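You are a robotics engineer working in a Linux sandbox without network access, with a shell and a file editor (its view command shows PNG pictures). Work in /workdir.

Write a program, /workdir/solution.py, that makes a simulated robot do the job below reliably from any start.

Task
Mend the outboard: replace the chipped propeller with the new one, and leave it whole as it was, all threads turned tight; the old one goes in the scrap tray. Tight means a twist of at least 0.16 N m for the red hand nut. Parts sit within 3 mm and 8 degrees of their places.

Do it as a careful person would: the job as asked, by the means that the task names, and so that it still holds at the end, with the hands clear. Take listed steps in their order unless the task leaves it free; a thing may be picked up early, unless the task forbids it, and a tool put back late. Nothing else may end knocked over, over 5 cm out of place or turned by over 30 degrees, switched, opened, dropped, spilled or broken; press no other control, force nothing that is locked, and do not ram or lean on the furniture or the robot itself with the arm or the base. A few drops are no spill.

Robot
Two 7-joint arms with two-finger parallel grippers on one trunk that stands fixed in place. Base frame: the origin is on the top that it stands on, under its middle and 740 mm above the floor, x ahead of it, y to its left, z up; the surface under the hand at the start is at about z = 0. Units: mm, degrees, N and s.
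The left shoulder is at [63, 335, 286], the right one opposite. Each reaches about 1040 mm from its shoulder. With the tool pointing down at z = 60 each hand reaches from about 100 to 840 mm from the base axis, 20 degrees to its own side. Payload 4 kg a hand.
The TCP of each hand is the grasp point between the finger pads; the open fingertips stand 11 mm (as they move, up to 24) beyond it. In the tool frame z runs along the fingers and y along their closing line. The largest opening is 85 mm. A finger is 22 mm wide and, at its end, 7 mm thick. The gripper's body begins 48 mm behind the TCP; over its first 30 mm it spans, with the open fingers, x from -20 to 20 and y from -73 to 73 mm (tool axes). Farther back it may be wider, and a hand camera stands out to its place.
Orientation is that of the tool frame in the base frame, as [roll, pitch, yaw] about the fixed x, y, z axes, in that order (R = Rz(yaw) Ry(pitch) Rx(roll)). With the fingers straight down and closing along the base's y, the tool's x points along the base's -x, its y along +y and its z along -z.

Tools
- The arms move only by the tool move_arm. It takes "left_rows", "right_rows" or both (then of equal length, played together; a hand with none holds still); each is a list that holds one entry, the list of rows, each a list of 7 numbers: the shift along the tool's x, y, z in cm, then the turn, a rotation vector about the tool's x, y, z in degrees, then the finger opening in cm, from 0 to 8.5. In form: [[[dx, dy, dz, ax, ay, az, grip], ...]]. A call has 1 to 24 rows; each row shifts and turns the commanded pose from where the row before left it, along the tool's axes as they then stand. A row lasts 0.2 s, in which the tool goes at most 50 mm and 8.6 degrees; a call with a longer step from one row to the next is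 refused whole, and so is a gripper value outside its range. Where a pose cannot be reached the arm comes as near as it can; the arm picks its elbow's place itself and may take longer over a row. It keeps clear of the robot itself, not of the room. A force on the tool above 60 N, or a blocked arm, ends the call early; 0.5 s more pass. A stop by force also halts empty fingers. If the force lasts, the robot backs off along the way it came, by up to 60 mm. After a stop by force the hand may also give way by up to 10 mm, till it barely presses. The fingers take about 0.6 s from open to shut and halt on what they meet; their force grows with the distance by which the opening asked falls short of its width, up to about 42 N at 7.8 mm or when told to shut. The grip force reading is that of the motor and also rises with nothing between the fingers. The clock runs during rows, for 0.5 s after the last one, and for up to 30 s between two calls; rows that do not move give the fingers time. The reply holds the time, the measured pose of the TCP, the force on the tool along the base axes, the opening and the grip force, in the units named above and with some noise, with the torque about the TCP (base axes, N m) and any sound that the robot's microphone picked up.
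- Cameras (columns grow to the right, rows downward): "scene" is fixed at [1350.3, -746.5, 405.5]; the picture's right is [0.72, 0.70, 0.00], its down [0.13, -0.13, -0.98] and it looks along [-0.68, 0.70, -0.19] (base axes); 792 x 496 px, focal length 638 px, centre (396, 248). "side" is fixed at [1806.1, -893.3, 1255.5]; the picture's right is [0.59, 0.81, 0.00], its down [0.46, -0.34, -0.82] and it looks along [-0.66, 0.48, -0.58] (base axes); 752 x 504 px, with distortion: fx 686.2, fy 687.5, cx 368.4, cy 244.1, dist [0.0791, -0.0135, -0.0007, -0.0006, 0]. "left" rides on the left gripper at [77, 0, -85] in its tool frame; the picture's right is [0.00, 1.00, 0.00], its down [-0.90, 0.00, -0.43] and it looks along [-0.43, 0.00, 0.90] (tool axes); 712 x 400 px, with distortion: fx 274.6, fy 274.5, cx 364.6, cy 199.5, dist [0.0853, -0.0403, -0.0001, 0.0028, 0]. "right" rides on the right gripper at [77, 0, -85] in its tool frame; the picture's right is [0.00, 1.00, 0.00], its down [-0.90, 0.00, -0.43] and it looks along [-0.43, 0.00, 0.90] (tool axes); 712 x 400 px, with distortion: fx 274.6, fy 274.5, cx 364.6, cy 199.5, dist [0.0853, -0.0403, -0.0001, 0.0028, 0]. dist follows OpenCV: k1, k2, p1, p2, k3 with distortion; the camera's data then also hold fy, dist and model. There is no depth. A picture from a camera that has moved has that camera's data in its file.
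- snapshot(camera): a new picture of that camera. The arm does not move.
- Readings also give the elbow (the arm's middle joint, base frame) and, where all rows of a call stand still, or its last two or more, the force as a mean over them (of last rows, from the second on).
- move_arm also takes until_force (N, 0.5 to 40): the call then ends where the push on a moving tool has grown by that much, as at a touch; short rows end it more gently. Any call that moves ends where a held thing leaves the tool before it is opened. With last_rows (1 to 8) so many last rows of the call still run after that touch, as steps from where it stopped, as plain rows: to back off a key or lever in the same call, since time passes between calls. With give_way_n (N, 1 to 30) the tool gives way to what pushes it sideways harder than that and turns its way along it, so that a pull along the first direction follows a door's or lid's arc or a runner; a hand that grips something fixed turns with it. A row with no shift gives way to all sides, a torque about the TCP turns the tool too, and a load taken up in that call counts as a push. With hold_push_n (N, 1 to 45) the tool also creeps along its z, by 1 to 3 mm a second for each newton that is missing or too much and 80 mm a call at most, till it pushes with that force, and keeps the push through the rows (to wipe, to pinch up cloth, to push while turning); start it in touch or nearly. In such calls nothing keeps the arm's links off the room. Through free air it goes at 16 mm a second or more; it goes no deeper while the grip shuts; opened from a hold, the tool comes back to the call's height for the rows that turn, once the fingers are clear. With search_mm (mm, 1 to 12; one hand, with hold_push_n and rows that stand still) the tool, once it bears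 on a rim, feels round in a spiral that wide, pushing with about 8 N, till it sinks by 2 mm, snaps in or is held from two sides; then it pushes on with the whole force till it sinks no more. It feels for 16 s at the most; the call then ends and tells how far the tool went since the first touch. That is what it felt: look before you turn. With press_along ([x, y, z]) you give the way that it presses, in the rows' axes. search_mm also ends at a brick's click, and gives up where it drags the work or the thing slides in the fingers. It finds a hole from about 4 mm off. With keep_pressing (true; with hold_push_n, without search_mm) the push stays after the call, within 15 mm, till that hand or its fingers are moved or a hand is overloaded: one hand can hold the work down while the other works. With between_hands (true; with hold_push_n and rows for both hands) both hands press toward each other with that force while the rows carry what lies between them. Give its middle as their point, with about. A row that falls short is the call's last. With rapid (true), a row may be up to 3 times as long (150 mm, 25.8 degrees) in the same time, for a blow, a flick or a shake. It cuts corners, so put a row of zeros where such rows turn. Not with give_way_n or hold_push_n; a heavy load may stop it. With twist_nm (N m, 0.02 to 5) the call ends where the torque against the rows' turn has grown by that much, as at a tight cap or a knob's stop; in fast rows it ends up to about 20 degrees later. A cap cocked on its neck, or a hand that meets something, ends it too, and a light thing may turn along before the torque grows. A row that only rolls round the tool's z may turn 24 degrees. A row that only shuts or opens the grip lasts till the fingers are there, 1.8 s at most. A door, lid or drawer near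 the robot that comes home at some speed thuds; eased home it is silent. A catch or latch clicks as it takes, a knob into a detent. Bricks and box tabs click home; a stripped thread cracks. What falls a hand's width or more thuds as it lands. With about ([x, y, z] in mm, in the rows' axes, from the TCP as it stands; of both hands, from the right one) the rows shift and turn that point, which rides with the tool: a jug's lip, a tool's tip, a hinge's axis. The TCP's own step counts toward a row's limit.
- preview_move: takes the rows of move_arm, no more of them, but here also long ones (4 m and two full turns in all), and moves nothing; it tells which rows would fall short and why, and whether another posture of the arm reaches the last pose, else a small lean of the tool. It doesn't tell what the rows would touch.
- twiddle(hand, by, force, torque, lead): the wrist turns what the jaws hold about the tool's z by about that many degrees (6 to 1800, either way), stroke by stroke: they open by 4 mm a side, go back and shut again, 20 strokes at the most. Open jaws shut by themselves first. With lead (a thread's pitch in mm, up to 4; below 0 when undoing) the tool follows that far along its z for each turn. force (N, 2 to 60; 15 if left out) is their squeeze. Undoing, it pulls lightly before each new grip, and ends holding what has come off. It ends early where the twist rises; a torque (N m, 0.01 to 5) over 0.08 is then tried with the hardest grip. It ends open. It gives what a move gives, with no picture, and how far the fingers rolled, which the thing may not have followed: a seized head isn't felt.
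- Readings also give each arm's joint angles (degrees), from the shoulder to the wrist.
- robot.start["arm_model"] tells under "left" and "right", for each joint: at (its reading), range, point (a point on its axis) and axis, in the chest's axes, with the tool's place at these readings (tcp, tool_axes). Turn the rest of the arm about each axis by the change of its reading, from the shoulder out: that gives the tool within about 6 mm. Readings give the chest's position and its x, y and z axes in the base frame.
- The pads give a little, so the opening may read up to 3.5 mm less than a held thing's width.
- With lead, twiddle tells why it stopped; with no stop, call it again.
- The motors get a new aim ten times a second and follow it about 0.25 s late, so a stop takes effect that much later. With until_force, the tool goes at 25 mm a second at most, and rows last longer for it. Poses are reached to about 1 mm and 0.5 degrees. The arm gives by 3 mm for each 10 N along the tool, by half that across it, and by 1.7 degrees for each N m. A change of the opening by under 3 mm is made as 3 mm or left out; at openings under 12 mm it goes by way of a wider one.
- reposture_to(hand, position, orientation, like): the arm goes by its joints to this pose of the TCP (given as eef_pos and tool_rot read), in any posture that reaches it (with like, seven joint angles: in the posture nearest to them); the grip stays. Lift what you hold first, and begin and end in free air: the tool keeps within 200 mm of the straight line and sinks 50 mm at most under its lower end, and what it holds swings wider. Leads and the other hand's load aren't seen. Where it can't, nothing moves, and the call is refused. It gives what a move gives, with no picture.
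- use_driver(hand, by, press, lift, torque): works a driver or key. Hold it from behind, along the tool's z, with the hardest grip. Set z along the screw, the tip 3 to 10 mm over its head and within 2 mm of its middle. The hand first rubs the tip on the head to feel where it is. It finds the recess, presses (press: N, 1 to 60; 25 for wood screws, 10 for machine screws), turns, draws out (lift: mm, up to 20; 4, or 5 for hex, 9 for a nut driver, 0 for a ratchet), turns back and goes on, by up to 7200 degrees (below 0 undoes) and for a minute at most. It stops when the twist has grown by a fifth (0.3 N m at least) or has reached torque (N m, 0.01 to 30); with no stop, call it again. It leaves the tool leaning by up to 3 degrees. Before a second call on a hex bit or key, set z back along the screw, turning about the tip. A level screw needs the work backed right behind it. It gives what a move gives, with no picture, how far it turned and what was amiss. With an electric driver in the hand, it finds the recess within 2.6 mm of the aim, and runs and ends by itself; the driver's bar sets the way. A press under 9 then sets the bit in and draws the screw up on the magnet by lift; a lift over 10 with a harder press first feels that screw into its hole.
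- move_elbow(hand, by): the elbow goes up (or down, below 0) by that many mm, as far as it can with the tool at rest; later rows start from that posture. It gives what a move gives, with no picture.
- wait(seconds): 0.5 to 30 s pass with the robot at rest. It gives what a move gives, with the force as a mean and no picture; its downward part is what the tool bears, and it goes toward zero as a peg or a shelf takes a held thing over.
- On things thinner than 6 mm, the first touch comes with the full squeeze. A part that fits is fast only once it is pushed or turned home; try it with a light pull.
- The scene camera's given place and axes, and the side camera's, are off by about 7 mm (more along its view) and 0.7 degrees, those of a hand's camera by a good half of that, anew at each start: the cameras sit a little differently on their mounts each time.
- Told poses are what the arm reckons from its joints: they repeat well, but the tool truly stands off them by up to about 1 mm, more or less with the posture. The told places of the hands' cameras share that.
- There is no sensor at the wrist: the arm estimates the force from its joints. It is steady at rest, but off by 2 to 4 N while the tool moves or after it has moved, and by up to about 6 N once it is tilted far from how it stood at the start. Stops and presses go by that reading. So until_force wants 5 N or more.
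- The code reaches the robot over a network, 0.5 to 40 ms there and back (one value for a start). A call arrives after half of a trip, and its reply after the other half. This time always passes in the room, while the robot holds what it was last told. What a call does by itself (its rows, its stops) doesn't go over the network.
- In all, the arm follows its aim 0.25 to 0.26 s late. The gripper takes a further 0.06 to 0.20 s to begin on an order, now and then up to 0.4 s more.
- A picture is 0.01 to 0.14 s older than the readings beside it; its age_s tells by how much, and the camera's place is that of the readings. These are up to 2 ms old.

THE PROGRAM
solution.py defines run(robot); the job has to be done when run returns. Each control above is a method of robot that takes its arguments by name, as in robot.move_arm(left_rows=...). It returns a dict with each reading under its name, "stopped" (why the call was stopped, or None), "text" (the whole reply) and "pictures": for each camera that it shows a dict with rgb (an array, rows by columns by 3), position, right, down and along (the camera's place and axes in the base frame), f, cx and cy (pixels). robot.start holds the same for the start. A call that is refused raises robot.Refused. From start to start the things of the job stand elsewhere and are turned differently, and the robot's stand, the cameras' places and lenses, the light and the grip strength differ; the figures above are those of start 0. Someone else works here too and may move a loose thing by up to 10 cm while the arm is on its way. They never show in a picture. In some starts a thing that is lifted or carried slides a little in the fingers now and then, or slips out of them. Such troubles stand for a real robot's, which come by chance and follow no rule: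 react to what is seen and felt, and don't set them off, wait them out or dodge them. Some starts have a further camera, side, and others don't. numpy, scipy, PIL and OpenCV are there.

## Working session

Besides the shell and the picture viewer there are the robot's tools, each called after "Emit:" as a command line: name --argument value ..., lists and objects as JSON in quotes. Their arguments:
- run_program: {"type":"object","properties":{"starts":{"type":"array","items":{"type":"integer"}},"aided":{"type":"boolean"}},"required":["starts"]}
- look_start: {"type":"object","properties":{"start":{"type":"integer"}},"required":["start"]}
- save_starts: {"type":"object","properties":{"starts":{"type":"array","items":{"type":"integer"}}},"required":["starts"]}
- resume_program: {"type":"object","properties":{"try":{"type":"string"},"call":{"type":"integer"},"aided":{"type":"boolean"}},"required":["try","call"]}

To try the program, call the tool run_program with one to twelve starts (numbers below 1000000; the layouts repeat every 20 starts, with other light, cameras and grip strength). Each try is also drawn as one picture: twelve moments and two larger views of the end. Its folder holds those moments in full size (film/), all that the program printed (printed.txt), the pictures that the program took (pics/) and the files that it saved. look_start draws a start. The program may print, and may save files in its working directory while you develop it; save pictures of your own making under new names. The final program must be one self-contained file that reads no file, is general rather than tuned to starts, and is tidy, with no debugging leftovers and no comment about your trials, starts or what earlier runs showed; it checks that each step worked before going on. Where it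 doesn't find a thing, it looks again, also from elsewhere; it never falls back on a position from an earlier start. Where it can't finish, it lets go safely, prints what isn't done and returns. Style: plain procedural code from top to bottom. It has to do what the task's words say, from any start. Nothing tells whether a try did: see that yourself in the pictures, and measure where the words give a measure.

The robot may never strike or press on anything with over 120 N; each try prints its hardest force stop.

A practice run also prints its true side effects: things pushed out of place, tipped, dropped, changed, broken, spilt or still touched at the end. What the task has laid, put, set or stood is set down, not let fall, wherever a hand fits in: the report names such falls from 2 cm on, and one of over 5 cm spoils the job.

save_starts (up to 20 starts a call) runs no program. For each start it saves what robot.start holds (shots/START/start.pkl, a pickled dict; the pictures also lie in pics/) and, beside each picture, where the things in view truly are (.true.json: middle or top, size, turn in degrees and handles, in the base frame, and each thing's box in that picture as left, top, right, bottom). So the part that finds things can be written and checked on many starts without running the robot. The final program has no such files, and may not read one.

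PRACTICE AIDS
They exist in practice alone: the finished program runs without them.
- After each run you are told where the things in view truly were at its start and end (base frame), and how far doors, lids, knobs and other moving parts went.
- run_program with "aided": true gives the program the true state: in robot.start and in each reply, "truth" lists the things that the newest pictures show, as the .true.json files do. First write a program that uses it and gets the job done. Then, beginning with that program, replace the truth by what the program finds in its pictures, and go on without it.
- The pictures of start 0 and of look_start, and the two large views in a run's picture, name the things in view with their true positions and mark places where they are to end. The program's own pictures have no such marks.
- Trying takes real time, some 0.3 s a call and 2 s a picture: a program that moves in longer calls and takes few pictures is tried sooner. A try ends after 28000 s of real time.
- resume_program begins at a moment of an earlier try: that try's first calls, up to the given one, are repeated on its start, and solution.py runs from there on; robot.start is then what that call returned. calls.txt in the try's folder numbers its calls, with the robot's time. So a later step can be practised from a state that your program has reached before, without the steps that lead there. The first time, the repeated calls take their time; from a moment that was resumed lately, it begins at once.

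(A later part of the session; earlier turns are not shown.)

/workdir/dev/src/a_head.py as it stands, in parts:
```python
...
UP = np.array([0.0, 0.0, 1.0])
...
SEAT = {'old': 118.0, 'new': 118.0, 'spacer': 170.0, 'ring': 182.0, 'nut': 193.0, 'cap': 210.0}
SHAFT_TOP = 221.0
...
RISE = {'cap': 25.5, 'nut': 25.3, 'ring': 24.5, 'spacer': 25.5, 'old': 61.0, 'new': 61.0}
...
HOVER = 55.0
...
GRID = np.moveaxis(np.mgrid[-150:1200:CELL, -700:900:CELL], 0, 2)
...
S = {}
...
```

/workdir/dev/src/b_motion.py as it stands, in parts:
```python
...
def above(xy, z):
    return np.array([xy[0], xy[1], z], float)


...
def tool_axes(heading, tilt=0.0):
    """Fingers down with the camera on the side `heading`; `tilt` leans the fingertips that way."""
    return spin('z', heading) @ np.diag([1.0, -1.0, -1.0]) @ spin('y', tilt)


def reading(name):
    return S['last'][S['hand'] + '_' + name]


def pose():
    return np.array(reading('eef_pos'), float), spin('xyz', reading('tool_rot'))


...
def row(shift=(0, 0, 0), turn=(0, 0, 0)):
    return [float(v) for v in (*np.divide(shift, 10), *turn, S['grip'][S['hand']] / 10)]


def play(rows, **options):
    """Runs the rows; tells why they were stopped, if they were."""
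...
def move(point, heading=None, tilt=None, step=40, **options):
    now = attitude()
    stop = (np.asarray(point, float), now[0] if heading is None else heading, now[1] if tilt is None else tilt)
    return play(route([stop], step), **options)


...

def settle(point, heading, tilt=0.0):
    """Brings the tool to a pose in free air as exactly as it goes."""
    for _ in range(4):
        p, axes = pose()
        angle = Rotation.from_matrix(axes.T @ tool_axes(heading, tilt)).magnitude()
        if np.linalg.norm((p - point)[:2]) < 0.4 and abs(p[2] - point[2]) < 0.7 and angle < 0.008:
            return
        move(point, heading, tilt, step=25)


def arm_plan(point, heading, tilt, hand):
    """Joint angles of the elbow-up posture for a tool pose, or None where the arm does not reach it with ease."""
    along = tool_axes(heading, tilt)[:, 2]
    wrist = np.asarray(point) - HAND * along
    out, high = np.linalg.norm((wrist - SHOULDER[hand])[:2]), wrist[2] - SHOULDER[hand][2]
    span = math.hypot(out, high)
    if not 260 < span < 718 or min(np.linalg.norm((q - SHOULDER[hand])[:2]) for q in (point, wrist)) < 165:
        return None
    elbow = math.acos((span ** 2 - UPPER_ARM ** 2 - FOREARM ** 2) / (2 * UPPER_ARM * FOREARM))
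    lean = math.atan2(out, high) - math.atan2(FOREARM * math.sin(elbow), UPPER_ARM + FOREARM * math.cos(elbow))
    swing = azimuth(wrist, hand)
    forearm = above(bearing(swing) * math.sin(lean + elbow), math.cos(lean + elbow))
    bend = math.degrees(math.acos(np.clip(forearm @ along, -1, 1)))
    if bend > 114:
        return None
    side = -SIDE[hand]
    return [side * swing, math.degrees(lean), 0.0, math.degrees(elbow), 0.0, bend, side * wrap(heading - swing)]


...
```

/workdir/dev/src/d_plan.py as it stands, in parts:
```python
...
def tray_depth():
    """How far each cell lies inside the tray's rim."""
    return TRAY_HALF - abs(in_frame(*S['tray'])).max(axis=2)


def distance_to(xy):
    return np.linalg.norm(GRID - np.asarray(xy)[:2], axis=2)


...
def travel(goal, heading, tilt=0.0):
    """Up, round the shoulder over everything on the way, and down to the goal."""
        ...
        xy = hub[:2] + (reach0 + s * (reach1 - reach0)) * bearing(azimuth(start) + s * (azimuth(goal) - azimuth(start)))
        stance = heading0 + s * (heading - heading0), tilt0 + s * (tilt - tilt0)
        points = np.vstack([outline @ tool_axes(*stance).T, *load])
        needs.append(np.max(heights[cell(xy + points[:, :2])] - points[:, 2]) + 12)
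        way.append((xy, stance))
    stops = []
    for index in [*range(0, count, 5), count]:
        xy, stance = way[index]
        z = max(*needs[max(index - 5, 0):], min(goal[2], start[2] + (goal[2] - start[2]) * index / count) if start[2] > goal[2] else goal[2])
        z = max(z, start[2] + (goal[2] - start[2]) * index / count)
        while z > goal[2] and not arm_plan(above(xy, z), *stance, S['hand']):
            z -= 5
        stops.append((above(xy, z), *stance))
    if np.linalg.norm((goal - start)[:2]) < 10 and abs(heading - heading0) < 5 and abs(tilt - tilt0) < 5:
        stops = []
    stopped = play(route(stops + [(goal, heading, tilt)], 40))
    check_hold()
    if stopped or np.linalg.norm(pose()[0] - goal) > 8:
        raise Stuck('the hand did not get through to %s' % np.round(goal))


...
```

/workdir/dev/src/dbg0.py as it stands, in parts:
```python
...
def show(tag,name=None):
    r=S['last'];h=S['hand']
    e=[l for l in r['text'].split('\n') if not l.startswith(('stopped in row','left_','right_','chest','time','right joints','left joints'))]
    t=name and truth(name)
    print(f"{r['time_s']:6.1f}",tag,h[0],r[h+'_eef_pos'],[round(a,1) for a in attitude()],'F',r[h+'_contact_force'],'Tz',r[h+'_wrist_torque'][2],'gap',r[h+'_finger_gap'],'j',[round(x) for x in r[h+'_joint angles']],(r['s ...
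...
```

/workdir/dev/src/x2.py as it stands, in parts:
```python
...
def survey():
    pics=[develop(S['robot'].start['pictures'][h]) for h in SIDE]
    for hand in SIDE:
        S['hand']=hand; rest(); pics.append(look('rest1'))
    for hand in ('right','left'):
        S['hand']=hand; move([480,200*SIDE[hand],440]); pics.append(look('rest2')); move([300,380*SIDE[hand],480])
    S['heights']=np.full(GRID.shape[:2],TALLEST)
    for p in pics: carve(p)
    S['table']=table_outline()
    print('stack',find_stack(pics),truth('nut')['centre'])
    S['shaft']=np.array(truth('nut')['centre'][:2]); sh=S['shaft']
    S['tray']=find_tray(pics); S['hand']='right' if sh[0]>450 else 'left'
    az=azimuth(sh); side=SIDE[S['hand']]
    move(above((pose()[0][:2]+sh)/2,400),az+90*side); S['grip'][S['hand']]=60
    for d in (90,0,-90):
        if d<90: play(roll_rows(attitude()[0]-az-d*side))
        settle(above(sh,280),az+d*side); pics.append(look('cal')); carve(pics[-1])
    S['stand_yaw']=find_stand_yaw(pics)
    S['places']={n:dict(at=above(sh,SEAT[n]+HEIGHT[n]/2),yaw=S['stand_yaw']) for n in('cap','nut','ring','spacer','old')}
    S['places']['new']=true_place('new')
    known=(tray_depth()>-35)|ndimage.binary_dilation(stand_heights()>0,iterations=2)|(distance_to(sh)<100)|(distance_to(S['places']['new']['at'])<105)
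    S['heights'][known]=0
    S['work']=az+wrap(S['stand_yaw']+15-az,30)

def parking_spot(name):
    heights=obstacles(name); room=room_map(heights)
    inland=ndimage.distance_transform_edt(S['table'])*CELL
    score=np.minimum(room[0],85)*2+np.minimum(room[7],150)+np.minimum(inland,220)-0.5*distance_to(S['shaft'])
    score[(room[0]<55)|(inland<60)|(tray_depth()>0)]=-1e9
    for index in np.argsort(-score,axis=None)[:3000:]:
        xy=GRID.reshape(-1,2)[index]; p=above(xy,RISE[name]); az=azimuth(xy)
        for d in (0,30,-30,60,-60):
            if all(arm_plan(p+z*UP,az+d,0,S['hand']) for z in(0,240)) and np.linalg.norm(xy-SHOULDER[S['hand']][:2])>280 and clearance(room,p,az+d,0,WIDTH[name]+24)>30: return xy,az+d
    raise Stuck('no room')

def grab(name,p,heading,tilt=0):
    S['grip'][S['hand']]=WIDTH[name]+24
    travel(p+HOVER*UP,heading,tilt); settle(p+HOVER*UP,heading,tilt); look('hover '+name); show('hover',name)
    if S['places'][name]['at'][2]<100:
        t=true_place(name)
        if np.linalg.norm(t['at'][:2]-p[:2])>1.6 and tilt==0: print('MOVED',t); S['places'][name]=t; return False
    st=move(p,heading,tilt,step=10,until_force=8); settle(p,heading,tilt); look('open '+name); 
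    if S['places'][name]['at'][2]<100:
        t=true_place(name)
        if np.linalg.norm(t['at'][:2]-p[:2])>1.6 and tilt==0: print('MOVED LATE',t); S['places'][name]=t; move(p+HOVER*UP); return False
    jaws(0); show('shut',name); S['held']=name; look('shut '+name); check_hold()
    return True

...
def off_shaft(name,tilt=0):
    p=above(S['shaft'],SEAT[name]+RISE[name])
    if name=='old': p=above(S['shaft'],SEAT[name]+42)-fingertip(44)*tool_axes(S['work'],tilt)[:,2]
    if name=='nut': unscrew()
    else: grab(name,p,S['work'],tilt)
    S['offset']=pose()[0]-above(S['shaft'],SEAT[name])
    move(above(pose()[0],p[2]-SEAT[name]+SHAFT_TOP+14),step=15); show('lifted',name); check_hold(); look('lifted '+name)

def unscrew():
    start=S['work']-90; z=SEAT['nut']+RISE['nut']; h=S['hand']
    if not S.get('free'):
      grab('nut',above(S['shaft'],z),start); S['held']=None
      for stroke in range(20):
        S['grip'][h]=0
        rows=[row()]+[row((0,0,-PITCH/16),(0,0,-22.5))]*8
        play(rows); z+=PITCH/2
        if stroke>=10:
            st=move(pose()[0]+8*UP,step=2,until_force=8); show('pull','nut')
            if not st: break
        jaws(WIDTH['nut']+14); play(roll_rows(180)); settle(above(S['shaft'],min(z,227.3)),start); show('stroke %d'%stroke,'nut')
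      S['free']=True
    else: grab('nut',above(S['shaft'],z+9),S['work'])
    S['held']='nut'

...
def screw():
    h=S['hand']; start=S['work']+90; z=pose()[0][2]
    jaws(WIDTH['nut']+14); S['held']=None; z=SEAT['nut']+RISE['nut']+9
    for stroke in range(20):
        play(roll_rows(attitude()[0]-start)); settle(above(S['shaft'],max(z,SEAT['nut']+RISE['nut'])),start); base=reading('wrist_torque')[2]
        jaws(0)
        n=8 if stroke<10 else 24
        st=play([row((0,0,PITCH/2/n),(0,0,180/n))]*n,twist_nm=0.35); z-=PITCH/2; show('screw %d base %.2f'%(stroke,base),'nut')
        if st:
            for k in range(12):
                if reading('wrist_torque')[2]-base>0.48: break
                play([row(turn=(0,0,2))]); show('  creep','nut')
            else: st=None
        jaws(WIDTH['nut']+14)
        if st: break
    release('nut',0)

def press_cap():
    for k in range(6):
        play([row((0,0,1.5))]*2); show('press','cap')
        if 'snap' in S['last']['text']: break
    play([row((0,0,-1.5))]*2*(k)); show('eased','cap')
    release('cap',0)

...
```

Emit:
run_program --starts '[2,4]' --aided true

```text
start 2: the program ran to its end; ended at 72 s after 44 calls; force stops 0; side effects: prop cone is still touched; picture: runs/016_start2/film.png
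truly, at the start (base frame, mm): new propeller middle [408.0, -108.0, 26.0], turned -79.0 degrees; brass spacer middle [600.0, -20.0, 176.0], turned 0.0 degrees; zinc anode ring middle [600.0, -20.0, 188.0], turned 0.0 degrees; red hand nut middle [600.0, -20.0, 201.0], turned 0.0 degrees; black cone cap middle [600.0, -20.0, 225.0], turned 0.0 degrees; chipped propeller middle [604.0, -34.0, 144.0], turned 0.0 degrees; scrap tray top [848.0, -92.0, 4.0], turned -6.0 degrees; gear oil bottle middle [420.0, 360.0, 96.0], turned 0.0 degrees; peg basket middle [240.0, -280.0, 20.0], turned -9.0 degrees; marine grease tub middle [300.0, 340.0, 40.0], turned 0.0 degrees
truly, at the end (base frame, mm): new propeller middle [408.0, -108.0, 26.0], turned -79.0 degrees; brass spacer middle [600.0, -20.0, 176.0], turned 0.0 degrees; zinc anode ring middle [600.0, -20.0, 188.0], turned 0.0 degrees; red hand nut middle [600.0, -20.0, 201.0], turned 0.0 degrees; black cone cap middle [395.0, 93.0, 158.0], turned 29.0 degrees; chipped propeller middle [604.0, -34.0, 144.0], turned 0.0 degrees; scrap tray top [848.0, -92.0, 4.0], turned -6.0 degrees; gear oil bottle middle [420.0, 360.0, 96.0], turned 0.0 degrees; marine grease tub middle [300.0, 340.0, 40.0], turned 0.0 degrees; peg basket middle [240.0, -280.0, 20.0], turned -9.0 degrees
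STUCK the hand did not get through to [390.  90. 150.]

start 4: the program ran to its end; ended at 241 s after 155 calls; force stops 0; side effects: prop spacer is still touched; picture: runs/016_start4/film.png
truly, at the start (base frame, mm): new propeller middle [247.0, 571.0, 26.0], turned -144.0 degrees; brass spacer middle [230.0, 250.0, 176.0], turned -90.0 degrees; zinc anode ring middle [230.0, 250.0, 188.0], turned -90.0 degrees; red hand nut middle [230.0, 250.0, 201.0], turned -90.0 degrees; black cone cap middle [230.0, 250.0, 225.0], turned -90.0 degrees; chipped propeller middle [216.0, 246.0, 144.0], turned -90.0 degrees; scrap tray top [231.0, 9.0, 4.0], turned -94.0 degrees; leaflet middle [545.0, -116.0, 133.0], turned -86.0 degrees
truly, at the end (base frame, mm): new propeller middle [247.0, 571.0, 26.0], turned -144.0 degrees; brass spacer middle [-5.0, 84.0, 208.0], turned -176.0 degrees; zinc anode ring middle [420.0, 540.0, 6.0], turned -44.0 degrees; red hand nut middle [460.0, 399.0, 8.0], turned -153.0 degrees; black cone cap middle [380.0, 450.0, 15.0], turned -54.0 degrees; chipped propeller middle [216.0, 246.0, 144.0], turned -90.0 degrees; scrap tray top [231.0, 9.0, 4.0], turned -94.0 degrees; scrap tray middle [231.0, 9.0, 15.0], turned -94.0 degrees
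STUCK the hand did not get through to [-140.  130.  150.]
```

```bash
cd /workdir; for s in 2 4; do cat runs/016_start$s/log.txt | sed 's/ j \[[^]]*\]//' | cut -c1-200; done
```

```text
stack [594.39284251 -15.26269539] [600.0, -20.0, 201.0]
  60.6 hover r [599.4, -19.7, 290.9] [14.9, -0.1] F [1.4, -0.3, -1.0] Tz 0.0 gap 52.4  ([600.0, -20.0, 225.0], 0.0, 0) 
  67.8 shut r [600.1, -19.6, 235.4] [15.0, -0.1] F [0.5, 0.5, -0.8] Tz -0.05 gap 26.8  ([600.0, -20.0, 225.0], 0.0, 0) 
  69.0 lifted r [600.5, -19.5, 235.6] [15.0, -1.4] F [5.0, 2.9, -20.2] Tz -0.07 gap 26.8  ([600.0, -20.0, 225.0], 0.0, 0) 
park cap [390.  90.] 51.84277341263094
STUCK the hand did not get through to [390.  90. 150.]
stack [235.05483286 251.01874946] [230.0, 250.0, 201.0]
  49.7 hover l [229.9, 250.0, 290.4] [-14.8, -0.2] F [-1.0, 1.0, 1.5] Tz -0.08 gap 52.4  ([230.0, 250.0, 225.0], -90.0, 0) 
  54.4 shut l [229.6, 249.5, 235.6] [-15.2, -0.1] F [-3.6, -1.5, -0.3] Tz -0.03 gap 26.7  ([230.0, 250.0, 225.0], -90.0, 0) 
  55.6 lifted l [230.6, 250.3, 260.1] [-15.2, -0.1] F [-1.9, 2.2, -2.5] Tz 0.01 gap 26.7  ([231.0, 251.0, 249.0], -90.0, 0) ['heard: pop']
park cap [380. 450.] 20.556045219583467
  59.3 spot l [379.6, 449.7, 149.6] [20.6, -0.2] F [-0.7, 1.0, 0.8] Tz 0.01 gap 26.7  ([380.0, 450.0, 139.0], -54.0, 0) 
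  62.5 down l [380.5, 449.4, 25.9] [20.7, -0.2] F [-1.0, 1.5, 3.7] Tz 0.03 gap 26.7  the force on the tool changed by as much ([380.0, 450.0, 15.0], -54.0, 0) 
  63.6 released l [380.4, 449.4, 25.8] [20.7, -0.2] F [-0.8, 1.4, 3.3] Tz 0.02 gap 52.1  ([380.0, 450.0, 15.0], -54.0, 0) 
  64.7 left l [379.6, 449.9, 80.9] [20.6, -0.1] F [-1.1, 2.1, -0.4] Tz 0.04 gap 52.1  ([380.0, 450.0, 15.0], -54.0, 0) 
  73.6 hover l [230.3, 249.8, 273.0] [-105.1, 0.0] F [-1.6, 0.9, 0.5] Tz 0.03 gap 58.0  ([230.0, 250.0, 201.0], -90.0, 0) 
  78.8 shut l [230.1, 249.8, 218.5] [-105.1, 0.2] F [-1.2, 2.1, 2.3] Tz 0.02 gap 32.9  ([230.0, 250.0, 201.0], -90.0, 0) 
  86.0 stroke 0 l [230.0, 249.8, 218.4] [-105.0, 0.1] F [-1.7, 2.4, 0.2] Tz 0.01 gap 48.0  ([230.0, 250.0, 202.0], 90.0, 0) 
  94.3 stroke 1 l [230.1, 250.0, 219.2] [-104.9, -0.2] F [-0.1, 1.3, 0.1] Tz -0.04 gap 48.0  ([230.0, 250.0, 203.0], -90.0, 0) 
 101.8 stroke 2 l [230.1, 250.2, 220.3] [-104.8, 0.0] F [-1.2, 1.7, 0.3] Tz 0.1 gap 48.0  ([230.0, 250.0, 204.0], 91.0, 0) 
 110.3 stroke 3 l [229.9, 250.3, 221.3] [-104.8, 0.2] F [-0.5, -0.2, 0.8] Tz -0.04 gap 48.0  ([230.0, 250.0, 204.0], -89.0, 0) 
 121.1 stroke 4 l [230.4, 249.7, 221.8] [-105.4, -0.1] F [-1.0, -0.6, 0.7] Tz -0.02 gap 48.0  ([230.0, 250.0, 205.0], 91.0, 0) 
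 131.4 stroke 5 l [229.9, 249.7, 222.0] [-104.6, 0.1] F [-2.6, 0.8, 1.0] Tz 0.01 gap 48.0  ([230.0, 250.0, 206.0], -89.0, 0) 
 139.4 stroke 6 l [229.9, 250.1, 224.1] [-105.0, -0.3] F [-0.2, 0.8, -0.2] Tz 0.02 gap 48.0  ([230.0, 250.0, 207.0], 91.0, 0) 
 149.8 stroke 7 l [231.0, 250.5, 224.6] [-104.8, 0.0] F [-0.3, 1.3, -0.4] Tz 0.07 gap 48.0  ([230.0, 250.0, 207.0], -88.0, 0) 
 160.4 stroke 8 l [229.5, 249.8, 225.1] [-104.9, 0.4] F [0.2, 1.8, 0.3] Tz 0.0 gap 48.0  ([230.0, 250.0, 208.0], 92.0, 0) 
 171.2 stroke 9 l [230.6, 250.3, 226.2] [-105.3, -0.4] F [-2.4, 2.2, 1.8] Tz -0.03 gap 48.0  ([230.0, 250.0, 209.0], -87.0, 0) 
 175.8 pull l [230.3, 248.9, 226.5] [75.6, -0.3] F [-1.5, -1.5, 1.7] Tz -0.13 gap 33.2  the force on the tool changed by as much ([230.0, 250.0, 210.0], 93.0, 0) 
 181.1 stroke 10 l [230.2, 250.1, 225.9] [-105.1, 0.3] F [1.6, 0.8, 3.3] Tz -0.05 gap 48.0  ([230.0, 250.0, 210.0], 93.0, 0) 
 186.0 pull l [230.0, 250.1, 235.0] [75.0, 0.0] F [0.6, 1.2, -1.3] Tz -0.11 gap 33.2  ([230.0, 251.0, 218.0], -87.0, 0) 
 187.2 lifted l [230.1, 250.2, 260.5] [75.1, -0.4] F [1.4, 1.6, -0.2] Tz 0.03 gap 33.2  ([230.0, 251.0, 244.0], -87.0, 0) 
park nut [460. 400.] 9.926245506651705
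 191.4 spot l [461.2, 400.0, 150.1] [9.6, 0.1] F [-1.2, 1.7, 3.9] Tz 0.02 gap 33.2  ([461.0, 400.0, 133.0], -153.0, 0) 
 194.6 down l [460.4, 399.1, 24.6] [9.6, 0.0] F [-3.0, 2.6, 1.9] Tz 0.07 gap 33.2  the force on the tool changed by as much ([460.0, 399.0, 8.0], -153.0, 0) 
 195.7 released l [460.4, 399.1, 24.5] [9.6, 0.0] F [-2.7, 2.7, 1.4] Tz 0.06 gap 58.0  ([460.0, 399.0, 8.0], -153.0, 0) 
 196.8 left l [459.8, 399.7, 80.0] [9.6, 0.5] F [-1.5, 3.0, -1.5] Tz -0.06 gap 58.0  ([460.0, 399.0, 8.0], -153.0, 0) 
 202.2 hover l [229.8, 250.0, 261.8] [-15.2, 0.1] F [1.1, 0.8, 0.9] Tz 0.03 gap 62.0  ([230.0, 250.0, 188.0], -90.0, 0) 
 206.7 shut l [230.2, 249.8, 206.0] [-15.1, 0.0] F [0.6, 3.3, 2.3] Tz 0.04 gap 37.5  ([230.0, 250.0, 188.0], -90.0, 0) 
 208.3 lifted l [230.1, 249.7, 259.8] [-15.1, 0.1] F [-1.7, 3.4, -1.4] Tz -0.12 gap 37.5  ([230.0, 250.0, 241.0], -90.0, 0) 
park ring [420. 540.] 30.256437163529263
 212.7 spot l [418.6, 540.6, 150.0] [30.5, 0.1] F [0.5, 3.2, 0.9] Tz 0.02 gap 37.5  ([418.0, 541.0, 131.0], -44.0, 0) 
 216.1 down l [420.0, 540.0, 24.1] [30.4, 0.1] F [-1.1, 0.1, 2.3] Tz -0.04 gap 37.5  the force on the tool changed by as much ([420.0, 540.0, 6.0], -44.0, 0) 
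 217.2 released l [419.9, 540.0, 24.1] [30.4, 0.1] F [-1.0, -0.1, 2.1] Tz -0.03 gap 62.0  ([420.0, 540.0, 6.0], -44.0, 0) 
 218.4 left l [420.3, 540.1, 79.3] [30.4, 0.2] F [-0.1, 1.4, -1.1] Tz -0.12 gap 62.0  ([420.0, 540.0, 6.0], -44.0, 0) 
 226.7 hover l [230.7, 249.8, 250.3] [-15.3, 0.4] F [-1.3, 0.5, -0.2] Tz 0.0 gap 52.7  ([230.0, 250.0, 176.0], -90.0, 0) 
 233.5 shut l [229.9, 250.5, 196.0] [-15.3, 0.3] F [-1.5, 0.7, 0.0] Tz 0.02 gap 28.8  ([230.0, 251.0, 176.0], -90.0, 0) 
 235.3 lifted l [229.7, 249.9, 260.9] [-15.4, 0.3] F [-1.2, 1.3, -0.7] Tz -0.03 gap 28.8  ([230.0, 250.0, 241.0], -90.0, 1) 
park spacer [-140.  130.] -135.0
STUCK the hand did not get through to [-140.  130.  150.]
```

```bash
cd /workdir/dev/src
python3 - <<'EOF'
s=open('d_plan.py').read()
a=s.index("        z = max(*needs[max(index - 5, 0):], min(")
b=s.index("        while z > goal[2]")
s=s[:a]+"        z = max(*needs[max(index - 5, 0):], start[2] + (goal[2] - start[2]) * index / count)\n"+s[b:]
s=s.replace("""    if stopped or np.linalg.norm(pose()[0] - goal) > 8:""","""    if not stopped and 3 < np.linalg.norm(pose()[0] - goal) < 30:
        stopped = move(goal, heading, tilt)
    if stopped or np.linalg.norm(pose()[0] - goal) > 8:""")
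open('d_plan.py','w').write(s)
s=open('b_motion.py').read()
a=s.index("def settle"); b=s.index("def arm_plan")
s=s[:a]+'''def settle(point, heading, tilt=0.0, within=0.5):
    """Brings the tool to a pose in free air, correcting what the first move leaves over."""
    for _ in range(4):
        p, axes = pose()
        angle = math.degrees(Rotation.from_matrix(axes.T @ tool_axes(heading, tilt)).magnitude())
        if np.linalg.norm((p - point)[:2]) < within and max(abs(p[2] - point[2]), angle) < within + 0.4:
            return
        move(point, heading, tilt, step=25)


'''+s[b:]
open('b_motion.py','w').write(s)
s=open('x2.py').read()
s=s.replace("score=np.minimum(room[0],85)*2+np.minimum(room[7],150)+np.minimum(inland,220)-0.5*distance_to(S['shaft'])","score=np.minimum(room[0],70)*2+np.minimum(room[7],140)+np.minimum(inland,220)-0.6*distance_to(S['shaft'])")
s=s.replace("|(tray_depth()>0)]","|(tray_depth()>0)|(GRID[...,0]<150)]")
s=s.replace("travel(p+HOVER*UP,heading,tilt); settle(p+HOVER*UP,heading,tilt); look","travel(p+HOVER*UP,heading,tilt); look")
s=s.replace("settle(above(S['shaft'],min(z,227.3)),start)","settle(above(S['shaft'],min(z,227.3)),start,within=1)")
s=s.replace("SEAT['nut']+RISE['nut'])),start);","SEAT['nut']+RISE['nut'])),start,within=1);")
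s=s.replace("settle(above(sh,280),az+d*side);","settle(above(sh,280),az+d*side,within=1.5);")
s=s.replace("""    move(above(pose()[0],p[2]-SEAT[name]+SHAFT_TOP+14),step=15); show""","""    if name=='cap':
        for k in range(5):
            play([row((0,0,-5))]*(5 if k==0 else 2)+[row()]); show('pull',name)
            if pose()[0][2]>p[2]+12: break
    if name!='cap': move(above(pose()[0],p[2]-SEAT[name]+SHAFT_TOP+14),step=15)
    show""")
s=s.replace("""    for k in range(6):
        play([row((0,0,1.5))]*2); show('press','cap')""","""    for k in range(16):
        play([row((0,0,1.5))]*2); show('press','cap')
        if reading('contact_force')[2]>46: break""")
s=s.replace("play([row((0,0,-1.5))]*2*(k))","play([row((0,0,-3))]*(k+1))")
open('x2.py','w').write(s)
EOF
cat a_head.py b_motion.py c_vision.py d_plan.py dbg0.py x2.py > ../../solution.py
```

```text
(no output)
```

Emit:
run_program --starts '[2,4,11,12,10,15]' --aided true

```text
start 2: the program ran to its end; ended at 487 s after 294 calls; force stops 0; side effects: none; picture: runs/017_start2/film.png
truly, at the start (base frame, mm): new propeller middle [408.0, -108.0, 26.0], turned -79.0 degrees; brass spacer middle [600.0, -20.0, 176.0], turned 0.0 degrees; zinc anode ring middle [600.0, -20.0, 188.0], turned 0.0 degrees; red hand nut middle [600.0, -20.0, 201.0], turned 0.0 degrees; black cone cap middle [600.0, -20.0, 225.0], turned 0.0 degrees; chipped propeller middle [604.0, -34.0, 144.0], turned 0.0 degrees; scrap tray top [848.0, -92.0, 4.0], turned -6.0 degrees; gear oil bottle middle [420.0, 360.0, 96.0], turned 0.0 degrees; peg basket middle [240.0, -280.0, 20.0], turned -9.0 degrees; marine grease tub middle [300.0, 340.0, 40.0], turned 0.0 degrees
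truly, at the end (base frame, mm): new propeller middle [587.0, -17.0, 144.0], turned -120.0 degrees; brass spacer middle [600.0, -21.0, 176.0], turned 0.0 degrees; zinc anode ring middle [600.0, -20.0, 188.0], turned 0.0 degrees; red hand nut middle [600.0, -20.0, 201.0], turned -89.0 degrees; black cone cap middle [600.0, -20.0, 225.0], turned -3.0 degrees; chipped propeller middle [864.0, -103.0, 30.0], turned 2.0 degrees; scrap tray top [848.0, -92.0, 4.0], turned -6.0 degrees; gear oil bottle middle [420.0, 360.0, 96.0], turned 0.0 degrees; marine grease tub middle [300.0, 340.0, 40.0], turned 0.0 degrees

start 4: the program ran to its end; ended at 250 s after 143 calls; force stops 0; side effects: none; picture: runs/017_start4/film.png
truly, at the start (base frame, mm): new propeller middle [247.0, 571.0, 26.0], turned -144.0 degrees; brass spacer middle [230.0, 250.0, 176.0], turned -90.0 degrees; zinc anode ring middle [230.0, 250.0, 188.0], turned -90.0 degrees; red hand nut middle [230.0, 250.0, 201.0], turned -90.0 degrees; black cone cap middle [230.0, 250.0, 225.0], turned -90.0 degrees; chipped propeller middle [216.0, 246.0, 144.0], turned -90.0 degrees; scrap tray top [231.0, 9.0, 4.0], turned -94.0 degrees; leaflet middle [545.0, -116.0, 133.0], turned -86.0 degrees
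truly, at the end (base frame, mm): new propeller middle [247.0, 571.0, 26.0], turned -144.0 degrees; brass spacer middle [480.0, 360.0, 6.0], turned -101.0 degrees; zinc anode ring middle [420.0, 510.0, 6.0], turned -49.0 degrees; red hand nut middle [441.0, 430.0, 8.0], turned -151.0 degrees; black cone cap middle [360.0, 449.0, 15.0], turned -53.0 degrees; chipped propeller middle [224.0, 18.0, 30.0], turned -136.0 degrees; scrap tray top [231.0, 9.0, 4.0], turned -94.0 degrees; peg basket middle [-30.0, 610.0, 20.0], turned -99.0 degrees; marine grease tub middle [590.0, 550.0, 40.0], turned -90.0 degrees; gear oil bottle middle [610.0, 430.0, 96.0], turned -90.0 degrees
STUCK the hand did not get through to [258. 562. 116.]

start 11: the program ran to its end; ended at 545 s after 335 calls; force stops 0; side effects: none; picture: runs/017_start11/film.png
truly, at the start (base frame, mm): new propeller middle [228.0, 7.0, 26.0], turned -61.0 degrees; brass spacer middle [600.0, -20.0, 176.0], turned 0.0 degrees; zinc anode ring middle [600.0, -20.0, 188.0], turned 0.0 degrees; red hand nut middle [600.0, -20.0, 201.0], turned 0.0 degrees; black cone cap middle [600.0, -20.0, 225.0], turned 0.0 degrees; chipped propeller middle [604.0, -34.0, 144.0], turned 0.0 degrees; scrap tray top [934.0, -86.0, 4.0], turned 33.0 degrees; gear oil bottle middle [420.0, 360.0, 96.0], turned 0.0 degrees; peg basket middle [240.0, -280.0, 20.0], turned -9.0 degrees; marine grease tub middle [300.0, 340.0, 40.0], turned 0.0 degrees
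truly, at the end (base frame, mm): new propeller middle [585.0, -16.0, 144.0], turned -120.0 degrees; brass spacer middle [600.0, -19.0, 176.0], turned 0.0 degrees; zinc anode ring middle [599.0, -20.0, 188.0], turned 0.0 degrees; red hand nut middle [600.0, -20.0, 201.0], turned -90.0 degrees; black cone cap middle [600.0, -20.0, 225.0], turned -5.0 degrees; chipped propeller middle [949.0, -107.0, 30.0], turned 0.0 degrees; scrap tray top [934.0, -86.0, 4.0], turned 33.0 degrees; gear oil bottle middle [420.0, 360.0, 96.0], turned 0.0 degrees; marine grease tub middle [300.0, 340.0, 40.0], turned 0.0 degrees

start 12: the program ran to its end; ended at 502 s after 300 calls; force stops 0; side effects: none; picture: runs/017_start12/film.png
truly, at the start (base frame, mm): new propeller middle [196.0, 172.0, 26.0], turned -120.0 degrees; brass spacer middle [600.0, 30.0, 176.0], turned 0.0 degrees; zinc anode ring middle [600.0, 30.0, 188.0], turned 0.0 degrees; red hand nut middle [600.0, 30.0, 201.0], turned 0.0 degrees; black cone cap middle [600.0, 30.0, 225.0], turned 0.0 degrees; chipped propeller middle [604.0, 16.0, 144.0], turned 0.0 degrees; scrap tray top [862.0, -62.0, 4.0], turned -14.0 degrees; gear oil bottle middle [420.0, 410.0, 96.0], turned 0.0 degrees; marine grease tub middle [300.0, 390.0, 40.0], turned 0.0 degrees
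truly, at the end (base frame, mm): new propeller middle [586.0, 33.0, 144.0], turned -120.0 degrees; brass spacer middle [601.0, 30.0, 176.0], turned 0.0 degrees; zinc anode ring middle [600.0, 31.0, 188.0], turned 0.0 degrees; red hand nut middle [600.0, 30.0, 201.0], turned -89.0 degrees; black cone cap middle [600.0, 30.0, 225.0], turned 0.0 degrees; chipped propeller middle [865.0, -78.0, 30.0], turned -27.0 degrees; scrap tray top [862.0, -62.0, 4.0], turned -14.0 degrees; gear oil bottle middle [420.0, 410.0, 96.0], turned 0.0 degrees; marine grease tub middle [300.0, 390.0, 40.0], turned 0.0 degrees

start 10: the program ran to its end; ended at 495 s after 306 calls; force stops 0; side effects: none; picture: runs/017_start10/film.png
truly, at the start (base frame, mm): new propeller middle [316.0, 321.0, 26.0], turned 178.0 degrees; brass spacer middle [280.0, 100.0, 176.0], turned -90.0 degrees; zinc anode ring middle [280.0, 100.0, 188.0], turned -90.0 degrees; red hand nut middle [280.0, 100.0, 201.0], turned -90.0 degrees; black cone cap middle [280.0, 100.0, 225.0], turned -90.0 degrees; chipped propeller middle [266.0, 96.0, 144.0], turned -90.0 degrees; scrap tray top [280.0, -163.0, 4.0], turned -101.0 degrees; leaflet middle [595.0, -170.0, 133.0], turned -97.0 degrees; scrap tray middle [280.0, -163.0, 15.0], turned -101.0 degrees
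truly, at the end (base frame, mm): new propeller middle [285.0, 114.0, 144.0], turned 149.0 degrees; brass spacer middle [281.0, 100.0, 176.0], turned -90.0 degrees; zinc anode ring middle [280.0, 100.0, 188.0], turned -91.0 degrees; red hand nut middle [280.0, 100.0, 201.0], turned 180.0 degrees; black cone cap middle [280.0, 100.0, 226.0], turned -90.0 degrees; chipped propeller middle [266.0, -169.0, 30.0], turned -111.0 degrees; scrap tray top [280.0, -163.0, 4.0], turned -101.0 degrees

start 15: the program ran to its end; ended at 462 s after 294 calls; force stops 0; side effects: none; picture: runs/017_start15/film.png
truly, at the start (base frame, mm): new propeller middle [501.0, -190.0, 26.0], turned -87.0 degrees; brass spacer middle [550.0, 30.0, 176.0], turned 0.0 degrees; zinc anode ring middle [550.0, 30.0, 188.0], turned 0.0 degrees; red hand nut middle [550.0, 30.0, 201.0], turned 0.0 degrees; black cone cap middle [550.0, 30.0, 225.0], turned 0.0 degrees; chipped propeller middle [554.0, 16.0, 144.0], turned 0.0 degrees; scrap tray top [843.0, -23.0, 4.0], turned 19.0 degrees; peg basket middle [190.0, -230.0, 20.0], turned -9.0 degrees; gear oil bottle middle [370.0, 410.0, 96.0], turned 0.0 degrees
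truly, at the end (base frame, mm): new propeller middle [537.0, 34.0, 144.0], turned -120.0 degrees; brass spacer middle [549.0, 30.0, 176.0], turned -1.0 degrees; zinc anode ring middle [550.0, 31.0, 188.0], turned 0.0 degrees; red hand nut middle [550.0, 30.0, 201.0], turned -90.0 degrees; black cone cap middle [550.0, 30.0, 225.0], turned -1.0 degrees; chipped propeller middle [848.0, -34.0, 30.0], turned -24.0 degrees; scrap tray top [843.0, -23.0, 4.0], turned 19.0 degrees; gear oil bottle middle [370.0, 410.0, 96.0], turned 0.0 degrees; marine grease tub middle [250.0, 390.0, 40.0], turned 0.0 degrees
```

```bash
cd /workdir; grep -E "LOST|MOVED|SLID|STUCK|search|tilt|heard|park" runs/017_start*/log.txt | sed 's/ j \[[^]]*\]//; s/runs.017_//; s/.log.txt//' | cut -c1-210
```

```text
start10:  53.4 pull l [280.5, 100.7, 260.3] [-45.7, -0.0] F [0.1, -1.0, -1.1] Tz -0.13 gap 28.1  ([281.0, 101.0, 250.0], -90.0, 0) ['heard: pop']
start10:  53.4 lifted l [280.5, 100.7, 260.3] [-45.7, -0.0] F [0.1, -1.0, -1.1] Tz -0.13 gap 28.1  ([281.0, 101.0, 250.0], -90.0, 0) ['heard: pop']
start10:park cap [470. 280.] -6.952957468173915
start10:park nut [470. 360.] 4.1849161251184155
start10:park ring [530. 220.] -13.172553423326892
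start10:park spacer [410. 430.] 15.945395900922854
start10:tilt 0
start10:MOVED LATE {'at': array([526., 158.,   6.]), 'yaw': -65.0, 'tilt': 0}
start10: 487.5 press l [280.9, 98.6, 232.6] [-45.9, -0.1] F [-6.0, 4.9, 40.1] Tz 0.06 gap 28.1  ([280.0, 100.0, 225.0], -90.0, 0) ['heard: snap']
start10: 489.2 eased l [280.2, 99.3, 235.8] [-45.8, -0.1] F [-0.2, 0.5, -0.8] Tz -0.09 gap 28.1  ([280.0, 100.0, 229.0], -90.0, 0) ['heard: pop']
start11:park cap [380. -40.] 42.18444331578877
start11:park nut [ 470. -200.] 17.5924245621816
start11:park ring [ 410. -140.] 28.495638618244982
start11:park spacer [400.  80.] 50.33215888165956
start11:tilt 45
start11:MOVED {'at': array([262.,  96.,  26.]), 'yaw': -61.0, 'tilt': 0}
start11: 298.3 search r [600.3, -21.0, 178.8] [14.6, 0.6] F [1.9, 1.6, -3.9] Tz 0.13 gap 43.7 : it sank and bears again, or is held fro ([586.0, -16.0, 144.0], -120.0, 1) ['the right tool went since the first t
start11: 530.5 search r [600.0, -21.5, 234.3] [15.2, 0.8] F [0.2, 2.3, 0.7] Tz 0.01 gap 27.3 : it sank and bears again, or is held fro ([600.0, -21.0, 226.0], -6.0, 1) ['the right tool went since the first touc
start11: 536.7 press r [600.2, -20.9, 232.6] [15.1, 1.4] F [-5.1, -2.5, 26.7] Tz 0.1 gap 27.3  ([600.0, -20.0, 225.0], -5.0, 0) ['heard: snap', 'stops so far: 1']
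start12:  53.5 pull r [599.3, 30.3, 260.6] [45.2, -0.1] F [0.5, -0.8, 0.4] Tz 0.02 gap 28.0  ([600.0, 30.0, 250.0], 0.0, 0) ['heard: pop']
start12:  53.5 lifted r [599.3, 30.3, 260.6] [45.2, -0.1] F [0.5, -0.8, 0.4] Tz 0.02 gap 28.0  ([600.0, 30.0, 250.0], 0.0, 0) ['heard: pop']
start12:park cap [380.  30.] 48.366460663429805
start12:park nut [ 470. -150.] 23.702645950966243
start12:park ring [410. -90.] 34.43898930880361
start12:park spacer [400. 130.] 53.53076560994813
start12:tilt 30
start12: 493.7 press r [599.4, 29.6, 235.3] [44.9, 0.7] F [-5.2, -8.1, 21.3] Tz -0.12 gap 28.0  ([600.0, 30.0, 225.0], 0.0, 0) ['heard: snap']
start15:  54.6 pull r [549.7, 29.9, 260.9] [45.3, -0.3] F [-1.3, -0.4, 0.4] Tz 0.03 gap 28.0  ([550.0, 30.0, 250.0], 0.0, 0) ['heard: pop']
start15:  54.6 lifted r [549.7, 29.9, 260.9] [45.3, -0.3] F [-1.3, -0.4, 0.4] Tz 0.03 gap 28.0  ([550.0, 30.0, 250.0], 0.0, 0) ['heard: pop']
start15:park cap [330.  30.] 53.13010235415598
start15:park nut [ 680. -150.] 16.189206257026942
start15:park ring [ 370. -100.] 36.573030978519334
start15:park spacer [350. 130.] 57.77124256490144
start15:tilt 30
start15: 453.9 press r [549.7, 29.9, 235.5] [44.9, 0.2] F [-4.2, -3.7, 16.9] Tz -0.01 gap 28.0  ([550.0, 30.0, 225.0], -1.0, 0) ['heard: snap']
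start2:park cap [400.  80.] 50.33215888165956
start2:park nut [ 520. -220.] 13.448615051686517
start2:park ring [ 650. -220.] 10.561010691196383
start2:park spacer [420. 170.] 54.24611274556325
start2:tilt 25
start2: 478.1 press r [599.6, -19.6, 234.0] [15.1, 0.7] F [-4.2, -3.6, 24.6] Tz 0.17 gap 27.2  ([600.0, -20.0, 225.0], -3.0, 0) ['heard: snap', 'stops so far: 1']
start4:  52.6 pull l [230.0, 250.1, 261.2] [-15.3, -0.1] F [0.6, -0.2, -1.3] Tz 0.03 gap 26.7  ([230.0, 251.0, 250.0], -90.0, 0) ['heard: pop']
start4:  52.6 lifted l [230.0, 250.1, 261.2] [-15.3, -0.1] F [0.6, -0.2, -1.3] Tz 0.03 gap 26.7  ([230.0, 251.0, 250.0], -90.0, 0) ['heard: pop']
start4:park cap [360. 450.] 21.80140948635181
start4:park nut [440. 430.] 14.743562836470735
start4:park ring [420. 510.] 26.56505117707799
start4:park spacer [480. 360.] -25.914383220025123
start4:tilt 0
start4:STUCK the hand did not get through to [258. 562. 116.]
```

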